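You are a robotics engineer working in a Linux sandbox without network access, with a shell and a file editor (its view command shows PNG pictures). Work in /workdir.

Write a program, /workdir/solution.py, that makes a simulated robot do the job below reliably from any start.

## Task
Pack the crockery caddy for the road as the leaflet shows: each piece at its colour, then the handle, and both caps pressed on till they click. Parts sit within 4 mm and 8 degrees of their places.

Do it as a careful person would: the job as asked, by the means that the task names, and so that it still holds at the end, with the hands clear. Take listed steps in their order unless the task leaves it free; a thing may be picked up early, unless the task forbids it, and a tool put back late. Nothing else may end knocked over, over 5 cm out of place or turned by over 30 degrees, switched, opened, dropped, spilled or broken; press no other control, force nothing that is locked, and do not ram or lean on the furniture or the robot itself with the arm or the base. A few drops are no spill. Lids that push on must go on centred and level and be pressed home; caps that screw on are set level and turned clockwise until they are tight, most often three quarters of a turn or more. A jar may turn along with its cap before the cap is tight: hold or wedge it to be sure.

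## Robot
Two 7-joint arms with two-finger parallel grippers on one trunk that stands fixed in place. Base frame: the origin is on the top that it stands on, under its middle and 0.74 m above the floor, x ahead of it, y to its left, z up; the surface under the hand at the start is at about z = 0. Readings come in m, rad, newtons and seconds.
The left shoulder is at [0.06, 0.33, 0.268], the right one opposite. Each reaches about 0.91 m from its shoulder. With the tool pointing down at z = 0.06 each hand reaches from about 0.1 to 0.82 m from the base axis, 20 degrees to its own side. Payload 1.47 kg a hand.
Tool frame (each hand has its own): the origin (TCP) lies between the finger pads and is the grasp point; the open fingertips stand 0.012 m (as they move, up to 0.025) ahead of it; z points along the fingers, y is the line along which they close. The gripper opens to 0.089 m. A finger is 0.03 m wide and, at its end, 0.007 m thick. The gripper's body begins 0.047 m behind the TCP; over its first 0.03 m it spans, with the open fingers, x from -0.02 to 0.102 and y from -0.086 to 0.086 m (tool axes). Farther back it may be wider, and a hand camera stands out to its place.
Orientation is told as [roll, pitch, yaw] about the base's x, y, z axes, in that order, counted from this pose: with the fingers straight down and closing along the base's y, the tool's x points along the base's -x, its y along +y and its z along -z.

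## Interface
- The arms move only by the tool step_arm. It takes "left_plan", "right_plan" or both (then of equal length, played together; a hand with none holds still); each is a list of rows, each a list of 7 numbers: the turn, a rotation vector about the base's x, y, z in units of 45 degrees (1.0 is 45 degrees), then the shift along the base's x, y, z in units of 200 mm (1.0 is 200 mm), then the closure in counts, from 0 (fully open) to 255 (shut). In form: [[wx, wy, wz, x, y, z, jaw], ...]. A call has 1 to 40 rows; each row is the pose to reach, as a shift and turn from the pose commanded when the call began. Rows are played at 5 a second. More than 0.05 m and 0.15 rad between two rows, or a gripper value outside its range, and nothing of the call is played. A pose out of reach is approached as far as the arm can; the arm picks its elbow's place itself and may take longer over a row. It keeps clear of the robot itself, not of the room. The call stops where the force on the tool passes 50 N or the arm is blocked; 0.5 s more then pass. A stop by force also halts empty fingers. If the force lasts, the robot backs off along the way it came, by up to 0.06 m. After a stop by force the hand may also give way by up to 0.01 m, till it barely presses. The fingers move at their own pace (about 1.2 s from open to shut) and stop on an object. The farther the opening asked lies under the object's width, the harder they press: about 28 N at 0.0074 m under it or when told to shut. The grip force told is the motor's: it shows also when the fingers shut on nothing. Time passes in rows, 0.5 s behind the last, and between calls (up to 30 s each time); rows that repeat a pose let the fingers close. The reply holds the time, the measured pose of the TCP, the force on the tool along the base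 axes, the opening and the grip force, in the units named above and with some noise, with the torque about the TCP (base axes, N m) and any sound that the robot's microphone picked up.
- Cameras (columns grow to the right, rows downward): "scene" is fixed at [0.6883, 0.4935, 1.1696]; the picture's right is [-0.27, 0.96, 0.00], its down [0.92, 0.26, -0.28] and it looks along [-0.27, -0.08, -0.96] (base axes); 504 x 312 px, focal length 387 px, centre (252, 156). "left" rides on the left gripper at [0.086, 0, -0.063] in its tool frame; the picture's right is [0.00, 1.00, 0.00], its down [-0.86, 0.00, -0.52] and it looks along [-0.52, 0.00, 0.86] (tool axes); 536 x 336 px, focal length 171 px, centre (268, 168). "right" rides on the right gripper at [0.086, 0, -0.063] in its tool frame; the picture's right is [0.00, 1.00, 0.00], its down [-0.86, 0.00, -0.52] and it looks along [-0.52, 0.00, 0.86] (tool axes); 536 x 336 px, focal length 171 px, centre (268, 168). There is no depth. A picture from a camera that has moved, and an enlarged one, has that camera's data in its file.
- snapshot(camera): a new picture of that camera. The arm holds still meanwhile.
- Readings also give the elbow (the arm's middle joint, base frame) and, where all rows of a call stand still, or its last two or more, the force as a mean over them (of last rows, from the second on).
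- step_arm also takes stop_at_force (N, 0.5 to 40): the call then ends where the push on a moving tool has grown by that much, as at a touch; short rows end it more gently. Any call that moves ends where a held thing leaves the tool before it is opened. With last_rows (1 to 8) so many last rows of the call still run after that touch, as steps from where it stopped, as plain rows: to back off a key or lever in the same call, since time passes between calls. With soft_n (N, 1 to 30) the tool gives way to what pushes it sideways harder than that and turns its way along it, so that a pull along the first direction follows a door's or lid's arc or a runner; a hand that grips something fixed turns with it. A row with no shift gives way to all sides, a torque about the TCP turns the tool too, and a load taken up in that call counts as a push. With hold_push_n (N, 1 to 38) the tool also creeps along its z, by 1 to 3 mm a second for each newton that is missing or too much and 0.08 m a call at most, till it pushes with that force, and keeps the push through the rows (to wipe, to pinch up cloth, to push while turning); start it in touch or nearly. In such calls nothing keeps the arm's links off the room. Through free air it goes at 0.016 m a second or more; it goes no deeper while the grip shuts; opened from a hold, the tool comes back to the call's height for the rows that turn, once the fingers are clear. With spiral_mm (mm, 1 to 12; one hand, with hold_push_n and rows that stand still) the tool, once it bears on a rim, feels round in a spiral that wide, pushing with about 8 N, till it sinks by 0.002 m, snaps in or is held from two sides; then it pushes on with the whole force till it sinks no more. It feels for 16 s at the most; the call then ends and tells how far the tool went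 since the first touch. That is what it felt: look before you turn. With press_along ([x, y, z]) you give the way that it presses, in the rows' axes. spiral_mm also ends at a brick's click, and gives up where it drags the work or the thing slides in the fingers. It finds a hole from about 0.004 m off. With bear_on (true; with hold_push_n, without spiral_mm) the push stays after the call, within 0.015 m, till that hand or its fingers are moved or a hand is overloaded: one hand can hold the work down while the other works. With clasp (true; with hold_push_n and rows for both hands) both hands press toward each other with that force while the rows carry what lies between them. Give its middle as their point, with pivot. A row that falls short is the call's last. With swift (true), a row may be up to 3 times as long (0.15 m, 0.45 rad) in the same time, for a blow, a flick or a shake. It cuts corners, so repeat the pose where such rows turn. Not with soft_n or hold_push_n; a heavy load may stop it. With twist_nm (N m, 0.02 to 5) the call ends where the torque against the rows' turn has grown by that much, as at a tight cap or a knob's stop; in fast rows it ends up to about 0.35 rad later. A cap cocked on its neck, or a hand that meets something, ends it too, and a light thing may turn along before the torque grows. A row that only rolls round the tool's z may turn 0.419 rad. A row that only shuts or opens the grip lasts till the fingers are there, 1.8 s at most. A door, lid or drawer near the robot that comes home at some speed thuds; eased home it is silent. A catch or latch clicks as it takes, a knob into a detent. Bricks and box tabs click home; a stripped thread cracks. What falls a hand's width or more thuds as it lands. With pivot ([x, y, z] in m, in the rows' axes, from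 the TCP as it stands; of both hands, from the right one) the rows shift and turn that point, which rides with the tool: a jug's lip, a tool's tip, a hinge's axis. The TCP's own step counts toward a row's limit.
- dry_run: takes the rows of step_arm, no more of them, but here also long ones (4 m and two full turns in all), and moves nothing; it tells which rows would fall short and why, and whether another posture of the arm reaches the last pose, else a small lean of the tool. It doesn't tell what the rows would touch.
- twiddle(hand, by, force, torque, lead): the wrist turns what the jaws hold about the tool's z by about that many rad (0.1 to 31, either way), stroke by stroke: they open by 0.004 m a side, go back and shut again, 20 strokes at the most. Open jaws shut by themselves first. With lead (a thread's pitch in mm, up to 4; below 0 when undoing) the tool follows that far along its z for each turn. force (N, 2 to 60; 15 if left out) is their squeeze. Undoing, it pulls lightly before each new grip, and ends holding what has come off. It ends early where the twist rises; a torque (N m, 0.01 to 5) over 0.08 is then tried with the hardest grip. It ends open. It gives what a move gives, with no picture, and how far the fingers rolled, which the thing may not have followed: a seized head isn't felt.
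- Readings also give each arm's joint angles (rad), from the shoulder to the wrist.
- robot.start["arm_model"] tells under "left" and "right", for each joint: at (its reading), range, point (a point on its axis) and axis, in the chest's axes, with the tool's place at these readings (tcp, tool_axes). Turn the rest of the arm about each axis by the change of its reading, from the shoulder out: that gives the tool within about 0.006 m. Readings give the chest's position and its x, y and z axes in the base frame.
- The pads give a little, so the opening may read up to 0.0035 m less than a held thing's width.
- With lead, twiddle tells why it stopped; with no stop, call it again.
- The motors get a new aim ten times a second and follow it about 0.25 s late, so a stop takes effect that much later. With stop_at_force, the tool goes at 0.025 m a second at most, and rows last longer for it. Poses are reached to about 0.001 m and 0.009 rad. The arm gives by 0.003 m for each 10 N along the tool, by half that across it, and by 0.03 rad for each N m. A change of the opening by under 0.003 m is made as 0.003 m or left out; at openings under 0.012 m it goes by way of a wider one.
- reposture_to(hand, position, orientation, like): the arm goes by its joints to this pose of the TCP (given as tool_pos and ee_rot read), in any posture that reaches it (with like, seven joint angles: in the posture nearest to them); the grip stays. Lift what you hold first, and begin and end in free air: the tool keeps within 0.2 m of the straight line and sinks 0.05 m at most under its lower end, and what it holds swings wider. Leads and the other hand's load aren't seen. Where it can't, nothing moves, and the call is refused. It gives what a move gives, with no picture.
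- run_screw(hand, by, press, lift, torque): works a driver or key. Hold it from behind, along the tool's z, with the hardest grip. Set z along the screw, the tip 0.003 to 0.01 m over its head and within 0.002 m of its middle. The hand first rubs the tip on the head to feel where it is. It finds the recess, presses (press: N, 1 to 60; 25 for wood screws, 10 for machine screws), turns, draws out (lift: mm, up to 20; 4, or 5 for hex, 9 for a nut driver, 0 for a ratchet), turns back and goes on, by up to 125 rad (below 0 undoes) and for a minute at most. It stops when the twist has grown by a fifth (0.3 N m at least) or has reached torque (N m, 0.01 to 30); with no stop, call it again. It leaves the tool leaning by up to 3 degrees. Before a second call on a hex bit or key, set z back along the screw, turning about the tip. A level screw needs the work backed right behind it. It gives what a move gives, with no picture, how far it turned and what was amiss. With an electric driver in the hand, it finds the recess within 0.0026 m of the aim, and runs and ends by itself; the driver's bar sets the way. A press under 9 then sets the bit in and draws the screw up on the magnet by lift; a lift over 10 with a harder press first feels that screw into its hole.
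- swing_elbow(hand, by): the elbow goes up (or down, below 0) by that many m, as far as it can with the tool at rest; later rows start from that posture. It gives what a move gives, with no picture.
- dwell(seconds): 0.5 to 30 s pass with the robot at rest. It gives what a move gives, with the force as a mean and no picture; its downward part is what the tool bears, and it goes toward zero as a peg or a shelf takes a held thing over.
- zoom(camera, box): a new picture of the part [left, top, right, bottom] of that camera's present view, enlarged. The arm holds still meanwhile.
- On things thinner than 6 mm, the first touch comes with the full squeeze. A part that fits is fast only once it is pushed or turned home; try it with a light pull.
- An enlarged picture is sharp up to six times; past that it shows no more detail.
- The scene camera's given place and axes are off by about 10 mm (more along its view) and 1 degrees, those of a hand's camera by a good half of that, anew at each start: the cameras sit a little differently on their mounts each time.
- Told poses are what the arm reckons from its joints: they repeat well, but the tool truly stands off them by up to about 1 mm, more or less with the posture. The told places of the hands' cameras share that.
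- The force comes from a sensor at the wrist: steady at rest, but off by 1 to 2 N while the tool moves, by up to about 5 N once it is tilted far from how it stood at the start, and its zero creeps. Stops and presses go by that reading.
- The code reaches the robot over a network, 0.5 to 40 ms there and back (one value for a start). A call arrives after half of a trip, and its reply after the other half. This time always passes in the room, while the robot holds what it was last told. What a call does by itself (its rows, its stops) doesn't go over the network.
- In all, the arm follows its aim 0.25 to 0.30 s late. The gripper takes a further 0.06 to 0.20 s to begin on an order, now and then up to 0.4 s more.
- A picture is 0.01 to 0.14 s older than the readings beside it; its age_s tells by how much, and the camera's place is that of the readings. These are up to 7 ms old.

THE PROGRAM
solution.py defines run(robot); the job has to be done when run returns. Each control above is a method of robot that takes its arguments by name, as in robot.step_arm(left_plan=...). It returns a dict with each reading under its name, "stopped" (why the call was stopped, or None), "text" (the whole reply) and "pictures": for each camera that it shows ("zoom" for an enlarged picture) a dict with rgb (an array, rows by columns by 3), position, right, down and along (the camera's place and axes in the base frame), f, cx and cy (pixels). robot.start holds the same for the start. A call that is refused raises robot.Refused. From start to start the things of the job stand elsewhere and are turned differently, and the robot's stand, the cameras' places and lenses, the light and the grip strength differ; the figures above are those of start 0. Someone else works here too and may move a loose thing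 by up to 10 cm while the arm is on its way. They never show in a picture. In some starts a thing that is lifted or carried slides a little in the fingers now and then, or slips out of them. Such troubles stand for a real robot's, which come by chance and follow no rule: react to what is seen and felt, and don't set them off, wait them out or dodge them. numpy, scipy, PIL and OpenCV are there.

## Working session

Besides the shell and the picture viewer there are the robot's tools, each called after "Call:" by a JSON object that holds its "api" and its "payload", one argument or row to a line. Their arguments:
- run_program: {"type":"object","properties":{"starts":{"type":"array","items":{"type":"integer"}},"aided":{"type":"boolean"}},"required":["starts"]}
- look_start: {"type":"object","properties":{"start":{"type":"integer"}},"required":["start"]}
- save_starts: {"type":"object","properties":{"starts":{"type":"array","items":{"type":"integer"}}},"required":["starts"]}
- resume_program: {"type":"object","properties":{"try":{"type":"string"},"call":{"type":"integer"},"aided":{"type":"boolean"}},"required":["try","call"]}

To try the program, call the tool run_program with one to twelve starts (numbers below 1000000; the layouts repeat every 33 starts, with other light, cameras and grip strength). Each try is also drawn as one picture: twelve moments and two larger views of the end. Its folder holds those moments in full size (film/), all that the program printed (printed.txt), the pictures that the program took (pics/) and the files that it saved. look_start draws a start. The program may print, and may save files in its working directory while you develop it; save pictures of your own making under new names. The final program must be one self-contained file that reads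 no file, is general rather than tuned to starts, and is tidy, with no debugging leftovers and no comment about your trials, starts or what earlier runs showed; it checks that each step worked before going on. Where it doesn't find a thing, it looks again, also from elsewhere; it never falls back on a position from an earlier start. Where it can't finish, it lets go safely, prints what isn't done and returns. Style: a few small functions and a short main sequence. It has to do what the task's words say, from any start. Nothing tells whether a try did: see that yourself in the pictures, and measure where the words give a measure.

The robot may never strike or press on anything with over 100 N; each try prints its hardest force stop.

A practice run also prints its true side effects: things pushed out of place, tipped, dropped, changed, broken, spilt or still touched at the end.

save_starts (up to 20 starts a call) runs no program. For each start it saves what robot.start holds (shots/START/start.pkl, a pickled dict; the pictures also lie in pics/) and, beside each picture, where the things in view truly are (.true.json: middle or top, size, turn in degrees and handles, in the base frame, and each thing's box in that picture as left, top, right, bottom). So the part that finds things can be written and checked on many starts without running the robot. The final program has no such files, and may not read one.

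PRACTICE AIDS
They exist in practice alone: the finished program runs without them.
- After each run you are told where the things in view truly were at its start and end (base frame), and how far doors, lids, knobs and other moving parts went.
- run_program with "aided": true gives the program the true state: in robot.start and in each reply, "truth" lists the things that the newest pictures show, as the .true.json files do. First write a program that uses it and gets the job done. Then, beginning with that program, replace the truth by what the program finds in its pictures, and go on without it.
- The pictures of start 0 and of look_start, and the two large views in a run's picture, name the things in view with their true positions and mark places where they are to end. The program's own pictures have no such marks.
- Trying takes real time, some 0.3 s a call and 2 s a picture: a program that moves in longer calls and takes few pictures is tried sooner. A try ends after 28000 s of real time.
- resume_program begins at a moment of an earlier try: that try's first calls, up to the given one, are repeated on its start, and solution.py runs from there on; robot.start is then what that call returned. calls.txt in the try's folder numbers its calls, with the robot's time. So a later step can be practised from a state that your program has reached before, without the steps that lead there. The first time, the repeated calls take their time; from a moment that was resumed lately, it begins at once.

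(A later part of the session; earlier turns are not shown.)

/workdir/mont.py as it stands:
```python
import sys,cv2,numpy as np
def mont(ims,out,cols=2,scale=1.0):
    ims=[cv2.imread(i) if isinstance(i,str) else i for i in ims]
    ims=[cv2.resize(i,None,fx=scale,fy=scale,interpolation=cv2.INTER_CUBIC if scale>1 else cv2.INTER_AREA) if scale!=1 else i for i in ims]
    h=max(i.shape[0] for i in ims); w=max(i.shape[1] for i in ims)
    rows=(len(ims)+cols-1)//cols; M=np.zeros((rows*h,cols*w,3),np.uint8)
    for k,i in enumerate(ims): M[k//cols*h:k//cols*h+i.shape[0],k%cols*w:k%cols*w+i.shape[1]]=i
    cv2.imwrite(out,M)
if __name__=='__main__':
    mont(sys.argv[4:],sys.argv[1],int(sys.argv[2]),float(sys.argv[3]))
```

```bash
cd /workdir && cat src/c_arm.py src/d_vision.py
```

```text
# ---------------------------------------------------------------- arms

DOWN = np.diag([-1., 1, -1, 1])
WIDEST = .0888


def tool_pose(at, yaw, tilt=0.0):
    return frame(at) @ spin("z", yaw) @ spin("y", tilt) @ DOWN


def fingertip(width):
    """How far the fingertips stand ahead of the TCP at this opening."""
    return np.sqrt(.055 ** 2 - (width / 2 - .009) ** 2) - .030


def hand_blocks(width):
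    """Fingers and body of the gripper, each as the corners of its far and its near face."""
    tip, half = fingertip(width), width / 2
    blocks = [(box((-.015, .015), (s * half, s * (half + .007)), [tip]),
               box((-.017, .017), (s * half, s * (half + .034)), [tip - .06])) for s in (-1, 1)]
    for xs, y, zs in [((-.02, .02), half + .042, (-.045, -.085)), ((-.038, .038), .054, (-.075, -.16)),
                      ((.04, .103), .022, (-.047, -.12)), ((-.056, -.04), .02, (-.07, -.12))]:
        blocks.append(tuple(box(xs, (-y, y), [z]) for z in zs))
    return blocks


@cache
def hand_points(width):
    """Points all over the gripper's surface, in the tool frame."""
    points = []
    for far, near in hand_blocks(width):
        corners = np.array([far, near]).reshape(2, 2, 2, 3)
        sides = near[2] - near[0], near[1] - near[0], near[0] - far[0]
        grid = box(*[np.linspace(0, 1, int(norm(side) / .012) + 2) for side in sides])
        u, v, w = (np.c_[1 - t, t] for t in grid[(grid % 1 == 0).any(1)].T)
        points.append(np.einsum("ni,nj,nk,kijc->nc", u, v, w, corners))
    return np.vstack(points)


class Arm:
    """One arm: its kinematics, its moves and its camera."""

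    def __init__(self, robot, side):
        self.robot, self.side = robot, side
        model, chest = robot.start["arm_model"][side], np.array(robot.start["chest position"])
        self.zero, self.limits = np.array(model["at"]), np.array(model["range"])
        self.points = np.array(model["point"]) + chest
        self.axes = model["axis"] / norm(model["axis"], axis=1, keepdims=True)
        self.rest = frame(model["tcp"] + chest)
        self.rest[:3, :3] = np.transpose(model["tool_axes"])
        self.foot = column(.062, 0, .34, self.points[0])
        self.mount = np.eye(4)      # from the camera's told pose to its true one
        self.gain = np.ones(3, np.float32)
        self.opening = WIDEST       # as last asked
        self.clicked = False
        self.read(robot.start)

    def read(self, reply):
        turn = Rotation.from_euler("xyz", reply[self.side + "_ee_rot"]).as_rotvec()
        self.pose = frame(reply[self.side + "_tool_pos"], turn) @ DOWN
        self.joints = np.array(reply[self.side + "_joint angles"])
        self.width = reply[self.side + "_width"]
        self.force = np.array(reply[self.side + "_ft_force"])
        self.clicked |= "click" in reply["text"]
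        return reply["stopped"]

    def forward(self, joints):
        """For each row of joint angles: the tool's pose, and a point and the axis of each joint."""
        chain, points, axes = np.tile(np.eye(4), (len(joints), 1, 1)), [], []
        for point, axis, angles in zip(self.points, self.axes, (joints - self.zero).T):
            points.append(chain[:, :3, :3] @ point + chain[:, :3, 3])
            axes.append(chain[:, :3, :3] @ axis)
            chain = chain @ frame(point, np.outer(angles, axis)) @ frame(-point)
        return chain @ self.rest, np.stack(points, 1), np.stack(axes, 1)

    def follow(self, joints, poses, free=np.ones(7), steps=12):
        """The joint angles that small steps lead to, and by how much they miss the poses."""
        for _ in range(steps):
            reached, points, axes = self.forward(joints)
            shift, turn = offset(reached, poses)
            miss = np.c_[shift, .3 * turn]
            rates = np.concatenate([np.cross(axes, reached[:, None, :3, 3] - points), .3 * axes], 2) * free[:, None]
            step = (rates @ np.linalg.solve(rates.swapaxes(1, 2) @ rates + 1e-5 * np.eye(6), miss[..., None]))[..., 0]
            joints = joints + step / np.maximum(1, abs(step).max(1, keepdims=True) / .3)
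        return joints, norm(miss, axis=1)

    def posture(self, poses, swing=0.0):
        """Joint angles for the poses with the elbow swung aside by that much, and their miss."""
        wrist = poses[:, :3, 3] - .247 * poses[:, :3, 2] - self.points[0]
        bearing = np.arctan2(wrist[:, 1], wrist[:, 0])
        yaw, way = np.arctan2(-poses[:, 0, 1], poses[:, 1, 1]), np.sign(self.axes[0, 2])
        joints = np.tile([0, -.2, 0, 2., 0, 1.3, 0], (len(poses), 1))
        joints[:, 0], joints[:, 2] = way * bearing - swing, swing
        joints[:, 6] = way * (np.pi - (yaw - bearing) % (2 * np.pi))
        joints, miss = self.follow(joints, poses, np.arange(7) != 2, 16)
        joints[:, 6] = (joints[:, 6] + np.pi) % (2 * np.pi) - np.pi
        return joints, miss

    def play(self, shifts, turns, **options):
        """Plays these shifts and turns, one a row; tells why it stopped on the way, if it did."""
        jaw = round(255 * float(np.clip(1 - self.opening / WIDEST, 0, 1)))
        rows = [np.r_[turn / (np.pi / 4), shift / .2].tolist() + [jaw] for shift, turn in zip(shifts, turns)]
        return self.read(self.robot.step_arm(**{self.side + "_plan": rows}, **options))

    def move(self, pose, stride=.045, **options):
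        """Goes straight to the pose."""
        shift, turn = offset(self.pose, pose)
        count = min(int(max(norm(shift) / stride, norm(turn) / .13)) + 1, 39)
        parts = np.minimum(np.arange(1, count + 2) / count, 1)
        return self.play(np.outer(parts, shift), np.outer(parts, turn), **options)

    def stay(self, **options):
        return self.play(*np.zeros((2, 3, 3)), **options)

    def grip(self, opening):
        self.opening = opening
        self.stay()

    def swing(self, joints):
        """Goes by the joints to this posture."""
        pose = self.forward(joints[None])[0][0]
        turn = Rotation.from_matrix((pose @ DOWN)[:3, :3]).as_euler("xyz")
        return self.read(self.robot.reposture_to(hand=self.side, position=pose[:3, 3].tolist(),
                                                 orientation=turn.tolist(), like=joints.tolist()))

# ---------------------------------------------------------------- seeing

TABLE_COLOUR = np.array([205, 175, 140.])
TINTS = dict(red=(1, -1, 0), yellow=(0, 1, -1), green=(-1, 1, 0), blue=(-1, 0, 1), wood=(1, 0, -1),
             white=(.4, .4, .4), black=(-.4, -.4, -.4))
TESTS = dict(red=lambda r, g, b: r > 1.6 * g,
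             yellow=lambda r, g, b: (b < .52 * g) & (g > .66 * r) & (g < r),
             green=lambda r, g, b: (g > 1.2 * r) & (g > 1.2 * b),
             blue=lambda r, g, b: (b > 1.3 * r) & (b > 1.1 * g),
             wood=lambda r, g, b: (r > 1.3 * g) & (r < 1.7 * g) & (b < .7 * g),
             black=lambda r, g, b: r + g + b < 270,
             grey=lambda r, g, b: (b > .76 * r) & (b < 1.2 * r) & (r > 70),
             white=lambda r, g, b: b > 175,
             paper=lambda r, g, b: (b > .76 * r) & (g > 125))
TABLE = (-.1, -.4, .62, 1.0)        # where things are looked for: least x and y, most x and y
CELL = .003
COARSE = (.012, .008, .005, .003, .002, .0015)  # how far from an outline its edge is sought, step by step
FINE = COARSE[2:]


class View:
    """A picture from a hand's camera, with the fingers blanked out."""

    def __init__(self, picture, arm, wide):
        self.arm, self.tool, self.width, self.wide = arm, arm.pose, arm.width, wide
        self.told = frame(picture["position"], Rotation.from_matrix(
            np.transpose([picture["right"], picture["down"], picture["along"]])).as_rotvec())
        self.focal, self.centre = picture["f"], np.array([picture["cx"], picture["cy"]]) - .5
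        self.raw = cv2.GaussianBlur(picture["rgb"].astype(np.float32), (0, 0), .7)
        self.develop()

    def develop(self):
        self.image = self.raw * self.arm.gain
        for far, near in hand_blocks(self.width)[:3]:
            corners = apply(self.tool, np.r_[far, near])
            shape = np.vstack([self.project(corners + d)[0] for d in box(*[(-.001, .001)] * 3)])
            cv2.fillConvexPoly(self.image, cv2.convexHull(shape.astype(np.int32)), (np.nan,) * 3)

    @property
    def pose(self):
        return self.told @ self.arm.mount

    def project(self, points):
        local = apply(inv(self.pose), points)
        return self.focal * local[:, :2] / np.maximum(local[:, 2:], .005) + self.centre, local[:, 2]

    @property
    def size(self):
        return np.array(self.raw.shape[1::-1])

    def shows(self, points, blockers=()):
        """The share of the points that are in sight."""
        pixels, depth = self.project(points)
        inside = (depth > .02) & (pixels > 0).all(1) & (pixels < self.size - 1).all(1)
        clear = np.isfinite(self.image[pixels[inside, 1].astype(int), pixels[inside, 0].astype(int), 0])
        return (clear & ~hidden(blockers, self.pose[:3, 3], points[inside])).sum() / len(points)

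    def box_round(self, points):
        """The part of the picture to enlarge so as to see these points."""
        pixels = np.clip(self.project(points)[0], 0, self.size)
        half = self.size / 2 * np.clip(((np.ptp(pixels, axis=0) + 24) / self.size).max(), .2, .9)
        middle = np.clip((pixels.min(0) + pixels.max(0)) / 2, half, self.size - half)
        return np.r_[middle - half, middle + half].tolist()

    def from_above(self, image, z, area):
        """The image as it falls on the level z: rows along x, columns along y, NaN where it doesn't."""
        lens = np.array([[self.focal, 0, self.centre[0]], [0, self.focal, self.centre[1]], [0, 0, 1]])
        level = np.array([[0, CELL, area[0]], [CELL, 0, area[1]], [0, 0, z], [0, 0, 1]])
        warp = lens @ inv(self.pose)[:3] @ level
        rows, columns = round((area[2] - area[0]) / CELL), round((area[3] - area[1]) / CELL)
        result = cv2.warpPerspective(image, warp, (columns, rows), flags=cv2.INTER_LINEAR | cv2.WARP_INVERSE_MAP,
                                     borderValue=(np.nan,) * 3)
        result[warp[2, 0] * np.arange(columns) + warp[2, 1] * np.arange(rows)[:, None] + warp[2, 2] < .02] = np.nan
        return result

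    def trace(self, points, colour, reach, blockers):
        """Seeks the edge of a convex feature along its outline.

        Gives a row for each spot in sight: the spot, the outline's normal there, how far along it
        the edge lies (NaN if there is none) and the size of a pixel."""
        pixels, depth = self.project(points)
        if depth.min() < .01 or (pixels.max(0) < 0).any() or (pixels.min(0) > self.size).any():
            return np.empty((0, 8))
        first = cv2.convexHull(pixels.astype(np.float32), returnPoints=False)[:, 0]
        second = np.roll(first, -1)
        sides = pixels[second] - pixels[first]
        lengths = norm(sides, axis=1) + 1e-9
        sides = sides / lengths[:, None]
        bends = norm(np.roll(sides, 1, 0) - sides, axis=1) + norm(np.roll(sides, -1, 0) - sides, axis=1)
        ends = np.r_[0, np.cumsum(lengths / lengths.sum() + .5 * bends / (bends.sum() + 1e-9) * np.minimum(1, lengths / .3))]
        count = int(np.clip(lengths.sum() / 5, 8, 80))
        side, part = np.divmod(np.interp((np.arange(count) + .5) / count * ends[-1], ends, np.arange(len(ends))), 1)
        side = side.astype(int)
        spots = points[first[side]] + part[:, None] * (points[second[side]] - points[first[side]])
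        normals = sides[side] @ [[0, -1], [1, 0]]
        pixels, depth = self.project(spots)

        span = np.maximum(reach * self.focal / depth, 2.5)
        across = np.linspace(-1, 1, 2 * int(min(40, span.max() * 1.5)) + 1)

        def sample(shift):
            at = (pixels[:, None] + (np.outer(span, across) + shift)[..., None] * normals[:, None]).astype(np.float32)
            return cv2.remap(self.image, at, None, cv2.INTER_LINEAR, borderValue=(np.nan,) * 3)

        inside = sample(-1)
        step = inside - sample(1)
        strength = step @ np.float32(TINTS[colour]) if colour in TINTS else .6 * norm(step, axis=2)
        left, middle, right = strength[:, :-2], strength[:, 1:-1], strength[:, 2:]
        peaks = np.where((middle >= left) & (middle > right) & (middle > 5), np.sqrt(abs(middle)), 0)
        for other in COLOURS:
            if colour in COLOURS and colour != other:
                peaks[TESTS[other](*cv2.split(inside[:, 1:-1]))] = 0
        best = np.arange(count), np.argmax(peaks * (1 - .6 * across[1:-1] ** 2), 1)
        fraction = .5 * (left - right)[best] / np.minimum((left - 2 * middle + right)[best], -1e-6)
        found = np.where(peaks[best] > 0, span * (across[best[1] + 1] + fraction * (across[1] - across[0])), np.nan)

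        pixel = depth / self.focal
        slant = ((pixels - self.centre) * normals).sum(1) / self.focal
        rows = np.c_[spots, np.c_[normals, -slant] @ self.pose[:3, :3].T, found * pixel, pixel]
        rows = rows[np.isfinite(strength[:, len(across) // 2])]
        return rows[~hidden(blockers, self.pose[:3, 3], rows[:, :3])]


def balance(arm, views):
    """Sets the camera's gains so that the table has its usual colour."""
    table = np.vstack([view.from_above(view.image, 0, (.1, -.2, .5, .8))[::4, ::4].reshape(-1, 3) for view in views])
    table = table[table.sum(1) > np.nanmedian(table.sum(1))]
    arm.gain = np.float32(arm.gain * TABLE_COLOUR / np.median(table, 0))
    for view in views:
        view.develop()


def is_free(shape, pose, blockers):
    return all(gap(planes, apply(pose, shape.middle)) > .003 for planes in blockers)


def candidates(shape, views, area, blockers, count=4):
    """The free poses at which the colours in the pictures speak most for the shape."""
    border = int(max(norm(points, axis=1).max() for points, _, _ in shape.marks) / CELL) + 2
    wider = np.add(area, np.array([-1, -1, 1, 1]) * border * CELL)
    masks, layers = {}, {}

    def layer(colour, z):
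        if colour not in masks:
            masks[colour] = [TESTS[colour](*cv2.split(view.image)) + 0 * view.image[..., 0] for view in views]
        if (colour, z) not in layers:
            seen = np.array([view.from_above(mask, z, wider) for view, mask in zip(views, masks[colour])])
            layers[colour, z] = np.nansum(seen, 0) / (np.isfinite(seen).sum(0) + np.float32(.5))
        return layers[colour, z]

    votes = []
    for attitude in shape.rests:
        vote = 0
        for points, colour, weight in shape.marks:
            for x, y, z in np.rint(apply(attitude, points) / CELL).astype(int):
                vote = vote + weight / len(points) * layer(colour, z * CELL)[border + x:x - border, border + y:y - border]
        votes.append(vote)
    which, vote = np.argmax(votes, 0), np.max(votes, 0)
    poses = []
    while len(poses) < count and vote.max() > .1:
        i, j = np.unravel_index(vote.argmax(), vote.shape)
        pose = frame((area[0] + i * CELL, area[1] + j * CELL, 0)) @ shape.rests[which[i, j]]
        if is_free(shape, pose, blockers):
            poses.append(pose)
        vote[max(i - 6, 0):i + 7, max(j - 6, 0):j + 7] = 0
    return poses


def edges(outlines, pose, views, reach, blockers):
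    return np.vstack([view.trace(apply(pose, points), colour, reach, blockers)
                      for view in views for points, colour in outlines])


def fit(outlines, pose, views, blockers=(), slack=STANDING, reaches=COARSE, about=None, arm=None):
    """Moves the pose until the outlines lie on edges; with an arm, its camera's mount as well.

    The slack is told in the frame about, by default the pose's own."""
    slack = np.r_[slack, np.full(6 * bool(arm), .02)]
    total, pivot = np.zeros(len(slack)), np.eye(4) if about is None else inv(pose) @ about
    for reach in reaches:
        rates, misses = [], []
        for view in views:
            rows = edges(outlines, pose, [view], reach, blockers)
            rows = rows[np.isfinite(rows[:, 6])]
            spots, normals = rows[:, :3], rows[:, 3:6]
            frames = [(1, pose @ pivot)] + [(-1, view.pose)] * bool(arm)
            rates.append(np.hstack([sign * part @ at[:3, :3] for sign, at in frames
                                    for part in (normals, np.cross(spots - at[:3, 3], normals))]))
            misses.append(rows[:, 6:])
        rates, (miss, pixel) = np.vstack(rates), np.vstack(misses).T
        noise, step = np.hypot(pixel, .0005), np.zeros(len(slack))
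        for scale in (reach, reach / 2, reach / 4, reach / 6, reach / 6):
            weight = 1 / noise ** 2 / (1 + ((miss - rates @ step) / np.maximum(scale, pixel / 2)) ** 2)
            step = np.linalg.solve(rates.T * weight @ rates + np.diag(slack ** -2), rates.T @ (weight * miss) - total / slack ** 2)
        pose, total = pose @ pivot @ frame(step[:3], step[3:6]) @ inv(pivot), total + step
        if arm:
            arm.mount = arm.mount @ frame(step[6:9], step[9:])
    return pose


def support(outlines, pose, views, blockers=(), tolerance=.001):
    miss, pixel = edges(outlines, pose, views, 3 * tolerance, blockers)[:, 6:].T
    return np.nansum(np.exp(-(miss / np.hypot(.7 * pixel, tolerance)) ** 2)) / (len(miss) + 10)


def search(shape, views, blockers, area):
    """The pose within the area at which the pictures show the shape best, and how well they do."""
    wide = [view for view in views if view.wide]
    plain = shape.outlines if shape.doubts is None else shape.outlines[:1]
    reaches = (.03, .02) * bool(norm(shape.middle) > .15) + COARSE
    poses = [fit(plain, pose, wide, blockers, shape.slack, reaches) for pose in candidates(shape, wide, area, blockers)]
    poses = [pose for pose in poses if is_free(shape, pose, blockers)]
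    if not poses:
        return None, 0
    pose = max(poses, key=lambda pose: support(plain, pose, wide, blockers))
    if shape.doubts is not None:
        pose = max(pose @ shape.doubts, key=lambda pose: support(shape.outlines[1:], pose, views, blockers, .0015))
        twins = pose @ shape.doubts[::len(shape.doubts) // 2]
        pose = max((fit(shape.outlines, twin, views, blockers, shape.slack, FINE) for twin in twins),
                   key=lambda pose: support(shape.outlines[1:], pose, views, blockers))
    return pose, support(shape.outlines, pose, wide, blockers)
```

```bash
cd /workdir && cat src/e_plan.py src/f_cell.py src/dev.py build.sh
```

```text
# ---------------------------------------------------------------- planning

ROOM = [solid(box(*spans)) for spans in [((-1, 1), (-1.5, 1.5), (-1, 0)),           # the table
                                         ((-1, -.19), (-1.5, 1.5), (0, 2)),         # the wall behind it
                                         ((-.14, .042), (-.042, .042), (0, .11)),   # the robot's clamp
                                         ((-.08, -.01), (-.03, .03), (0, 2))]]      # and its pole
SWINGS = np.array([0, -.4, .4, -.8, .8, -1.2, 1.2])
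TRAVEL = .23        # hand and load travel above this height


def crowding(solids, points, least, scale, radius=0.0):
    """For each set of points: a cost that grows as they near the solids, and is infinite too near."""
    cost = np.zeros(len(points))
    if len(points):
        centres = points.mean(1)
        spread = norm(points - centres[:, None], axis=2).max() + np.max(radius) + least + 5 * scale
        for planes in solids:
            near = (gap(planes, centres) < spread) & np.isfinite(cost)
            room = (gap(planes, points[near]) - radius).min(1) - least
            cost[near] += np.where(room > 0, np.exp(-abs(room) / scale), np.inf)
    return cost


def link_cost(arm, joints, solids):
    """The cost of each posture: the links near solids or the arm's own foot, the joints near their ends."""
    tool, points, axes = arm.forward(joints)
    shoulder, upper, elbow, wrist, hand = points[:, (0, 2, 3, 4, 6)].swapaxes(0, 1)
    forearm = wrist - axes[:, 4] * ((wrist - elbow) * axes[:, 4]).sum(1, keepdims=True) * .65
    balls = np.stack([.7 * shoulder + .3 * upper, .4 * shoulder + .6 * upper, upper, elbow, forearm,
                      (forearm + wrist) / 2, wrist, hand, hand + .07 * tool[:, :3, 2]], 1)
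    radii = np.array([.058, .058, .06, .068, .055, .05, .06, .052, .045])
    play = np.minimum(joints - arm.limits[:, 0], arm.limits[:, 1] - joints).min(1)
    others = [planes for planes in solids if planes is not arm.foot]
    return (3 * crowding(others, balls, .008, .015, radii) + 3 * crowding([arm.foot], balls[:, 5:], .02, .02, radii[5:])
            + np.where(play > .1, 3 * np.exp(-abs(play) / .15), np.inf))


def above(thing, pose, tools):
    """The tool poses raised to where the hand and the thing in it can travel."""
    lowest = np.minimum(apply(tools, hand_points(thing.grip.width))[..., 2].min(-1), apply(pose, thing.shape.points)[:, 2].min())
    return lifted(tools, np.maximum(TRAVEL - lowest, .04))


def grasps(thing):
    """Ways to hold the thing, as tool poses in its frame."""
    grip = thing.grip
    tools = tool_pose((0, 0, 0), np.add(grip.sides, np.pi / 2)[:, None], np.array([grip.leans])).reshape(-1, 4, 4)
    return frame(grip.pivot, (0, grip.slope, 0)) @ tools @ frame((0, 0, grip.bite - fingertip(grip.width)))


def approach_costs(arms, thing, pose, holds, opening, solids, least=.001):
    """For each arm: the cost of each hold, turned in all ways that are alike, and the posture to come down from."""
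    tools = (pose @ thing.shape.alike @ holds[:, None]).reshape(-1, 4, 4)
    cost = np.where(tools[:, 2, 2] < -.5, 2 + 2 * tools[:, 2, 2], np.inf)
    for rise, width in [(0, opening), (.05, opening), (0, thing.grip.width)]:
        ok = np.isfinite(cost)
        cost[ok] += crowding(solids, apply(lifted(tools[ok], rise), hand_points(width)), least, .006)
    for arm in arms:
        costs, postures = cost.copy(), np.zeros((len(tools), 7))
        ok = np.isfinite(cost) & (norm(pose[:2, 3] - arm.points[0, :2]) < .8)
        costs[~ok] = np.inf
        if ok.any():
            low, swing = np.repeat(tools[ok], len(SWINGS), 0), np.tile(SWINGS, ok.sum())
            high = above(thing, pose, low)
            start, miss = arm.posture(high, swing)
            total, joints = np.where(miss < 1e-4, .6 * abs(swing), np.inf), start.copy()
            for part in np.linspace(0, 1, 4):
                go = np.isfinite(total)
                if go.any():
                    joints[go], miss = arm.follow(joints[go], (high + part * (low - high))[go], steps=4)
                    total[go] += np.where(miss < 1e-4, link_cost(arm, joints[go], solids) / 3, np.inf)
            best = total.reshape(ok.sum(), -1).argmin(1) + np.arange(ok.sum()) * len(SWINGS)
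            costs[ok], postures[ok] = cost[ok] + total[best], start[best]
        yield costs.reshape(len(holds), -1), postures.reshape(len(holds), -1, 7)


@dataclass
class Approach:
    """A way to bring an arm's hand to a pose: straight down from a posture."""
    cost: float
    arm: Arm
    posture: np.ndarray
    hold: np.ndarray        # the tool's pose in the thing's frame


def plan_take(arms, thing, goal, solids, busy):
    """The best way to take the thing so that it can be set down at the goal."""
    holds, ways = grasps(thing), []
    takes = approach_costs(arms, thing, thing.pose, holds, thing.grip.opening, solids)
    puts = approach_costs(arms, thing, goal, holds, thing.grip.loose, solids)
    for arm, (take, postures), (put, _) in zip(arms, takes, puts):
        cost = take + put.min(1, keepdims=True) + (arm is not busy)
        i, j = np.unravel_index(cost.argmin(), cost.shape)
        ways.append(Approach(cost[i, j], arm, postures[i, j], thing.shape.alike[j] @ holds[i]))
    return min(ways, key=lambda way: way.cost)


def plan_put(arm, thing, hold, goal, solids):
    """The best way to set down at the goal a thing that is held like that."""
    (cost, postures), = approach_costs([arm], thing, goal, hold[None], thing.grip.loose, solids, -.002)
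    j = cost.argmin()
    return Approach(cost[0, j], arm, postures[0, j], thing.shape.alike[j] @ hold)


def route(arm, end, points, solids):
    """Postures that lead the arm, and these points of its tool frame, freely to the end posture."""
    def cost(way):
        joints = np.vstack([np.linspace(a, b, 12)[1:] for a, b in zip(way, way[1:])])
        crowded = crowding(solids, apply(arm.forward(joints)[0], points), .004, .012) + link_cost(arm, joints, solids)
        return crowded.max() + abs(np.diff(way, axis=0)).sum()

    direct = np.linspace(arm.joints, end, 3)
    ways = [direct[::2]]
    for rise in (.04, .08, .14, .2):
        raised = arm.follow(direct, lifted(arm.forward(direct)[0], rise))[0]
        ways += [np.r_[direct[:1], via, direct[2:]] for via in (raised[1:2], raised)]
    costs = [cost(way) for way in ways]
    if np.isinf(min(costs)):
        raise Trouble("there is no free way for the arm")
    way = ways[np.argmin(costs)]
    return [stop for a, b in zip(way, way[1:]) for stop in np.linspace(a, b, int(abs(b - a)[:3].max()) + 2)[1:]]


# ---------------------------------------------------------------- the work

PARKED = dict(left=tool_pose((.33, .70, .36), -1.9), right=tool_pose((.40, -.45, .36), -2.8))
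LOOKOUTS = dict(right=[((.36, -.12, .28), -2.9, .1), ((.30, .10, .28), -4.5, 0), ((.33, .20, .28), -3.0, -.2),
                       ((.28, .22, .28), -1.4, .35), ((.27, .12, .28), .2, 0), ((.25, -.05, .30), -1.5, .2)],
                left=[((.28, .72, .32), -1.57, .2), ((.42, .62, .30), -3.14, 0), ((.38, .47, .30), -4.7, 0),
                      ((.40, .18, .30), -4.7, 0), ((.42, 0, .30), -3.6, 0), ((.43, .30, .28), -3.14, 0),
                      ((.38, .42, .30), -1.3, 0)])
CHECKS = [LOOKOUTS["left"][k] for k in (3, 5, 6)]
TILES = ([20, 0, 288, 168], [248, 0, 516, 168], [134, 110, 402, 278])
IN_HAND = (.005, .001, .005, .01, .1, .01)      # how far a held thing may be off, in the tool frame
IN_SEAT = (.004, .004, .002, .07, .07, .1)      # and a packed thing, in its own
NEAR = .05      # the hand looks from this far above its grasp
FOUND = .3      # the least support for a thing that is there


class Cell:
    """The robot, and what it knows of the things on the table."""

    def __init__(self, robot):
        self.robot = robot
        self.arms = [Arm(robot, side) for side in LOOKOUTS]
        self.arm = self.arms[1]     # the one at work; the other is parked
        self.steps = steps()
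        self.caddy, self.rack = Thing("caddy", caddy()), Thing("plate rack", RACK)
        self.parts = [thing for step in self.steps for thing in step]
        self.sought = [Thing("leaflet", leaflet()), Thing("spoon stand", stand())] + self.parts
        self.held = self.hold = self.bias = None

    def blockers(self, *but):
        things = [thing for thing in [self.caddy, self.rack] + self.sought if thing.pose is not None and thing not in but]
        return [arm.foot for arm in self.arms] + [planes for thing in things for planes in thing.solids()]

    def goal(self, thing):
        return self.caddy.pose @ thing.seat

    # ------------------------------------------------------------ getting about

    def travel(self, posture):
        points = hand_points(self.arm.opening)
        if self.held:
            points = np.r_[points, apply(inv(self.hold), self.held.shape.points)]
        for stop in route(self.arm, posture, points, ROOM + self.blockers(self.held)):
            if self.arm.swing(stop):
                raise Trouble("the arm was stopped on its way")

    def go(self, pose):
        self.travel(self.arm.posture(pose[None])[0][0])

    def use(self, arm):
        if arm is not self.arm:
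            self.go(PARKED[self.arm.side])
            self.arm = arm

    def rise(self):
        """Goes straight up to where the hand can travel."""
        arm = self.arm
        points = hand_points(arm.opening) if not self.held else apply(inv(self.hold), self.held.shape.points)
        height = TRAVEL - apply(arm.pose, points)[:, 2].min()
        if arm.move(lifted(arm.pose, max(height, .01))):
            raise Trouble("the hand was stopped on its way up")

    # ------------------------------------------------------------ looking

    def look(self, *subjects, boxes=()):
        """A picture from the working hand, and enlargements of these sets of points."""
        arm = self.arm
        wide = View(self.robot.snapshot(camera=arm.side)["pictures"][arm.side], arm, True)
        boxes = list(boxes) + [wide.box_round(points) for points in subjects if wide.shows(points) > .1]
        return [wide] + [View(self.robot.zoom(camera=arm.side, box=b)["pictures"]["zoom"], arm, False) for b in boxes]

    def tour(self, arm, lookouts, *subjects, boxes=()):
        views = []
        self.use(arm)
        for lookout in lookouts:
            self.go(tool_pose(*lookout))
            views += self.look(*subjects, boxes=boxes)
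        return views

    def calibrate(self, arm, views):
        """Sets the camera's colours by the table, and its place on the hand by the caddy."""
        balance(arm, views)
        pose = candidates(self.caddy.shape, [view for view in views if view.wide], TABLE, [], 1)[0]
        self.caddy.pose = fit(self.caddy.shape.outlines, pose, views, reaches=(.02, .015) + COARSE, arm=arm)
        for view in views:
            view.develop()

    def is_there(self, thing, views, least=FOUND):
        """Whether the pictures show the thing near where it is known to be; if so, that is corrected."""
        if thing.pose is None:
            return False
        shape, blockers = thing.shape, self.blockers(thing)
        pose = fit(shape.outlines, thing.pose, views, blockers, np.minimum(shape.slack, IN_SEAT), COARSE[1:])
        score = support(shape.outlines, pose, views, blockers)
        note("  there", thing.name, (pose[:3, 3] - thing.pose[:3, 3]) * 1000, score)
        if score > least:
            thing.pose = pose
        return score > least

    def survey(self):
        """Finds all things from the lookouts of both hands."""
        views, first = [], self.caddy.pose is None
        for arm in self.arms:
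            own = self.tour(arm, LOOKOUTS[arm.side], boxes=TILES)
            if first:
                self.calibrate(arm, own)
            views += own
        loose = [thing for thing in [self.caddy] * (not first) + self.sought if not thing.packed]
        lost = [thing for thing in loose if not self.is_there(thing, views)]
        for thing in lost:
            thing.pose = None
        for thing in lost:
            pose, score = search(thing.shape, views, self.blockers(), TABLE)
            thing.pose = pose if score > FOUND else None
            if not first or score < .38: note("  search", thing.name, None if pose is None else pose[:3, 3], score)
        if first:
            plates = np.array([thing.pose for thing in self.steps[0] if thing.pose is not None])
            self.rack.pose = frame(plates[:, :3, 3].mean(0) * (1, 1, 0), (0, 0, np.arctan2(*plates[0, 1::-1, 0])))

    def notice_changes(self, views):
        """Finds anew the loose things near the hand that are no longer where they were; tells if there were any."""
        changed = False
        for thing in [self.caddy] + self.sought[1:]:
            if thing.pose is None or thing.packed or thing is self.held or norm((thing.pose - self.arm.pose)[:2, 3]) > .3:
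                continue
            shape, blockers = thing.shape, self.blockers(thing)
            before = support(shape.outlines, thing.pose, views, blockers, .002)
            if before < FOUND and views[0].shows(thing.points, blockers) > .2:
                pose, score = search(shape, views, blockers, np.tile(thing.pose[:2, 3], 2) + (-.13, -.13, .13, .13))
                note("  doubt", thing.name, before, score, None if pose is None else (pose - thing.pose)[:3, 3] * 1000)
                if score > max(FOUND, 2 * before):
                    thing.pose, changed = pose, True
        return changed

    def check_hold(self, *subjects):
        """Looks whether the thing is still in the fingers as it was, and corrects the hold if it has slid."""
        arm, thing = self.arm, self.held
        if arm.width < thing.grip.width / 2:
            raise Trouble("it slipped out of the fingers")
        expected = thing.pose = arm.pose @ self.bias @ inv(self.hold)
        views, blockers = self.look(thing.points, *subjects), self.blockers(thing)
        seen = fit(thing.shape.outlines, expected, views, blockers, IN_HAND, COARSE[1:], about=arm.pose)
        slid = norm(apply(seen - expected, thing.shape.points), axis=1).max()
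        note("  hold", slid * 1000, (seen - expected)[:3, 3] * 1000, np.degrees(norm(offset(seen, expected)[1])), support(thing.shape.outlines, seen, views, blockers), arm.width * 1000)
        if slid > .003:
            self.hold = inv(seen) @ arm.pose @ self.bias
        return views

    # ------------------------------------------------------------ packing

    def reach(self, thing):
        """Brings the open fingers just above the thing; gives the hold in which to take it."""
        for _ in range(3):
            way = plan_take(self.arms, thing, self.goal(thing), ROOM + self.blockers(thing), self.arm)
            note(thing.name, way.cost, way.arm.side, "tilt", np.degrees(np.arcsin((thing.pose @ way.hold)[2, 0])))
            if np.isinf(way.cost):
                raise Trouble("there is no room to take it")
            self.use(way.arm)
            self.travel(way.posture)
            if self.notice_changes(self.look(boxes=TILES)):
                continue
            self.arm.opening = thing.grip.opening
            if self.arm.move(lifted(thing.pose @ way.hold, NEAR), stop_at_force=8):
                raise Trouble("the hand met something")
            views = self.look(thing.points)
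            if not self.notice_changes(views):
                if not self.is_there(thing, views):
                    raise Trouble("it is not where it was")
                return way.hold
            self.rise()
        raise Trouble("things keep moving")

    def take(self, thing, hold):
        """Grips the thing and lifts it."""
        arm = self.arm
        arm.move(lifted(thing.pose @ hold, NEAR - .008))
        if arm.move(thing.pose @ hold, stop_at_force=6):
            raise Trouble("the fingers met something")
        arm.grip(0)
        note("  width", arm.width * 1000, thing.grip.width * 1000, arm.force)
        if not max(thing.grip.width - .004, .0015) < arm.width < thing.grip.width + .004:
            raise Trouble("the fingers did not close on it")
        seen = fit(thing.shape.outlines, thing.pose, self.look(thing.points), self.blockers(thing), IN_HAND, FINE, about=arm.pose)
        across = arm.pose[:3, 1] * (arm.pose[:3, 1] @ apply(seen - thing.pose, thing.shape.middle)[0])
        note("  bias", (seen - thing.pose)[:3, 3] * 1000, across * 1000)
        self.held, self.hold = thing, inv(frame(across) @ thing.pose) @ arm.pose
        self.bias = inv(arm.pose) @ seen @ self.hold
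        if arm.move(lifted(arm.pose, .03), stride=.01):
            raise Trouble("it could not be lifted")
        self.rise()
        self.check_hold()

    def carry(self, thing):
        """Brings the held thing just above its place."""
        for _ in range(3):
            way = plan_put(self.arm, thing, self.hold, self.goal(thing), ROOM + self.blockers(thing))
            if np.isinf(way.cost):
                raise Trouble("there is no room to set it down")
            self.travel(way.posture)
            self.hold = way.hold
            if not self.notice_changes(self.check_hold(apply(self.caddy.pose, self.caddy.shape.points))):
                break
        if self.arm.move(lifted(self.goal(thing) @ self.hold, thing.entry + .012), stop_at_force=8):
            raise Trouble("it met something on its way down")

    def insert(self, thing):
        """Lowers the held thing into its place."""
        arm, shape = self.arm, self.caddy.shape
        for _ in range(3):
            mouth = lifted(self.goal(thing), thing.entry)
            views = self.check_hold(np.r_[apply(mouth, thing.shape.points), apply(self.goal(thing), thing.shape.points)])
            seen = fit(shape.outlines, self.caddy.pose, views, self.blockers(), (.002, .002, .001, 1e-5, 1e-5, .005), FINE, about=mouth)
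            shift = (seen @ thing.seat - self.goal(thing))[:3, 3]
            note("  caddy", shift * 1000, support(shape.outlines, seen, views, self.blockers()))
            home = frame(shift * (1, 1, 0)) @ self.goal(thing) @ self.hold
            arm.move(lifted(home, thing.entry + .005), stride=.005)
            arm.move(lifted(home, -.002), stride=.002, stop_at_force=5)
            note("  down", (arm.pose - home)[:3, 3] * 1000, arm.force)
            if (arm.pose - home)[2, 3] > .0035:
                arm.stay(hold_push_n=10, spiral_mm=3, press_along=[0, 0, -1])
                note("  spiral", (arm.pose - home)[:3, 3] * 1000, arm.force, arm.width * 1000)
            if (arm.pose - home)[2, 3] < .0035:
                return
            arm.move(lifted(home, thing.entry + .012), stride=.01)
        raise Trouble("it does not go into its place")

    def press(self):
        """Presses the held cap down till it clicks."""
        arm = self.arm
        start = arm.pose
        for force in (15, 25, 35):
            if arm.clicked:
                return
            arm.move(lifted(arm.pose, -.015), stride=.001, stop_at_force=force)
            note("  press", force, (arm.pose - start)[:3, 3] * 1000, arm.force, arm.clicked)

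    def release(self):
        arm, thing = self.arm, self.held
        self.held = None
        arm.grip(thing.grip.loose)
        arm.move(lifted(arm.pose, .03), stride=.01)
        self.rise()

    def pack(self, thing):
        self.take(thing, self.reach(thing))
        self.carry(thing)
        self.arm.clicked = False
        self.insert(thing)
        if thing in self.steps[-1]:
            self.press()
        thing.pose, thing.packed = self.goal(thing), True
        self.release()

    def inspect(self, step):
        views = self.tour(self.arms[1], CHECKS, *[thing.points for thing in step if thing.packed])
        for thing in step:
            if thing.packed:
                blockers = self.blockers(thing)
                seen = fit(thing.shape.outlines, thing.pose, views, blockers, IN_SEAT, COARSE[1:])
                note("  seated", thing.name, apply(seen - thing.pose, thing.shape.middle)[0] * 1000, np.degrees(offset(thing.pose, seen)[1]), support(thing.shape.outlines, seen, views, blockers))

    def recover(self):
        arm = self.arm
        if self.held and arm.width > self.held.grip.width / 2:
            raise Trouble("still held")
        self.held = None
        arm.grip(min(arm.width + .01, WIDEST))
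        self.rise()
        self.robot.snapshot(camera="scene")
        self.survey()


def run(robot):
    cell = Cell(robot)
    for arm in cell.arms:
        arm.move(lifted(arm.pose, max(0, .37 - arm.pose[2, 3])))
    cell.survey()
    for step in cell.steps:
        for thing in step * 2:
            if not thing.packed and thing.pose is not None:
                try:
                    cell.pack(thing)
                except Trouble as trouble:
                    note("TROUBLE", thing.name, trouble)
                    if "no room to take" not in str(trouble): cell.recover()
        cell.inspect(step)
    print("not done:", [thing.name for thing in cell.parts if not thing.packed])


# ================================================================ practice logging
import pickle as _pickle, time as _time, traceback as _tb
_LOG = []
_NOTES = []
def note(*a):
    def f(x):
        if isinstance(x, np.ndarray): return '[' + ' '.join('%.1f' % v if abs(x).max() > .99 else '%.3f' % v for v in x.ravel()) + ']'
        return '%.3f' % x if isinstance(x, (float, np.floating)) else str(x)
    _NOTES.append('%4d ' % (len(_LOG) - 1) + ' '.join(map(f, a)))
class _Spy:
    def __init__(s, robot):
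        s._r = robot; s.start = robot.start; s.Refused = robot.Refused
        _LOG.append(('start', {}, robot.start, _time.time()))
    def __getattr__(s, name):
        f = getattr(s._r, name)
        def call(**k):
            try:
                r = f(**k)
            except s._r.Refused as e:
                _LOG.append((name, k, {'refused': str(e)}, _time.time())); print('REFUSED', len(_LOG) - 1, name, str(e)[:200]); raise
            _LOG.append((name, k, r, _time.time()))
            return r
        return call
_run = run
def run(robot):
    try:
        _run(_Spy(robot))
    except Exception:
        print(_tb.format_exc()[-700:])
    finally:
        _pickle.dump(_LOG, open('log.pkl', 'wb'))
        open('notes.txt', 'w').write('\n'.join(_NOTES) + '\n')
        print('real s', round(_time.time() - _LOG[0][3]), 'cpu s', round(_time.process_time()), 'calls', len(_LOG))
#!/bin/bash
cd /workdir
if [ "$1" = final ]; then cat src/[a-f]_*.py | grep -v '^ *note(' > solution.py; else cat src/[a-f]_*.py src/dev.py > solution.py; fi
python -c "import ast;ast.parse(open('solution.py').read())" && wc -l solution.py
```

```bash
cd /workdir && cat lab.py sh.py showlog.py replay.py; ls runs runs/010_start6; nproc; free -g
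```

```text
import pickle,types,json,time,glob,sys,os
import numpy as np
def note(*a): print(*[np.round(x,4) if isinstance(x,(np.ndarray,float)) else x for x in a])
exec(''.join(open(f).read() for f in sorted(glob.glob('/workdir/src/[a-f]_*.py'))))
from mont import mont
np.set_printoptions(precision=4,suppress=True,linewidth=200)
def truth(s):
    T={}
    for c in ('scene','left','right'):
        for t in json.load(open(f'/workdir/shots/{s}/pics/000_{c}.true.json'))['things']: T[t['name'].replace('picnic ','')]=t
    return T
def load(run,upto=10**9):
    L=pickle.load(open(run+'/log.pkl','rb')); robot=types.SimpleNamespace(start=L[0][2])
    A={s:Arm(robot,s) for s in('left','right')}; V={}
    for i,l in enumerate(L[:upto]):
        if 'left_tool_pos' in l[2]:
            for a in A.values(): a.read(l[2])
        if l[0] in('snapshot','zoom') and l[1]['camera']!='scene' and 'pictures' in l[2]:
            p=list(l[2]['pictures'].values())[0]; V[i]=View(p,A[l[1]['camera']],l[0]=='snapshot'); V[i].id=i; V[i].rgb=p['rgb']
    return L,A,V
def draw(v,items,raw=False):
    I=(v.rgb if raw else np.nan_to_num(v.image,nan=90).clip(0,255).astype(np.uint8))[...,::-1].copy()
    for outl,pose in items:
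        for X,_ in outl:
            uv,d=v.project(apply(pose,X))
            if d.min()>.01: cv2.polylines(I,[np.clip(cv2.convexHull(uv.astype(np.float32))*16,-1e6,1e6).astype(np.int32)],True,(255,0,255),1,cv2.LINE_AA,4)
    cv2.putText(I,str(getattr(v,'id','')),(3,16),0,.55,(0,255,255))
    return I
def yaw(T): return np.degrees(np.arctan2(T[1,0],T[0,0]))
import pickle,sys,numpy as np
L=pickle.load(open(sys.argv[1]+'/log.pkl','rb')); a,b=int(sys.argv[2]),int(sys.argv[3])
for i,l in list(enumerate(L))[a:b]:
    r=l[2]; k=l[1]
    side='left' if 'left_plan' in k else 'right' if 'right_plan' in k else k.get('hand')
    if 'refused' in r: print(i,l[0],r); continue
    if side:
        extra=[x for x in r['text'].split('\n') if not x.startswith(('left_','right_','chest','clock'))]
        print(i,l[0][:4],side[0],len(k.get(side+'_plan',[])),'t',r['clock'],r[side+'_tool_pos'],r[side+'_ee_rot'],'F',r[side+'_ft_force'],'T',r[side+'_wrist_torque'],'w',r[side+'_width'],r[side+'_gripper_force'],r['stopped'] or '',*extra,'[%.1fs]'%(l[3]-L[i-1][3]))
    else: print(i,l[0],end='; ')
import pickle,sys
from mont import mont
L=pickle.load(open(sys.argv[1]+'/log.pkl','rb'))
g=lambda i:list(L[i][2]['pictures'].values())[0]['rgb'][...,::-1].copy()
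import cv2
ims=[]
for i in map(int,sys.argv[4:]):
    I=g(i); cv2.putText(I,str(i),(3,16),0,0.55,(0,255,255),1); ims.append(I)
mont(ims,'/workdir/v/a.png',int(sys.argv[2]),float(sys.argv[3]))
"""Replays a run's log through the present source; gives the cell at the point where they part."""
from lab import *
import traceback
class Stop(Exception): pass
class Replay:
    class Refused(Exception): pass
    def __init__(s,run,upto=10**9):
        s.L=pickle.load(open(run+'/log.pkl','rb')); s.start=s.L[0][2]; s.i=0; s.upto=upto
    def __getattr__(s,name):
        def call(**k):
            s.i+=1
            if s.i>=len(s.L) or s.i>s.upto or s.L[s.i][0]!=name: raise Stop(s.i,name)
            if 'refused' in s.L[s.i][2]: raise s.Refused(s.L[s.i][2]['refused'])
            return s.L[s.i][2]
        return call
def calibrated(run):
    L,A,V=load(run)
    f=f'v/cal_{os.path.basename(run)}.pkl'
    if not os.path.exists(f):
        r=Replay(run); c=Cell(r); c.survey()
        pickle.dump(({a.side:(a.gain,a.mount) for a in c.arms},{t.name:t.pose for t in [c.caddy,c.rack]+c.sought}),open(f,'wb'))
    cal,W=pickle.load(open(f,'rb'))
    for k,(g,m) in cal.items(): A[k].gain,A[k].mount=g,m
    for v in V.values(): v.develop()
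    return L,A,V,W
runs:
002_start2
003_start2
004_start16
005_start2
006_start0
006_start1
006_start11
006_start3
006_start4
006_start5
006_start7
006_start9
007_start1
008_start1
009_start1
010_start10
010_start11
010_start2
010_start3
010_start4
010_start5
010_start6
010_start7
010_start8
010_start9

runs/010_start6:
calls.txt
film
film.png
log.pkl
notes.txt
pics
printed.txt
solution.py
2
               total        used        free      shared  buff/cache   available
Mem:               3           0           3           0           0           3
Swap:              0           0           0
```

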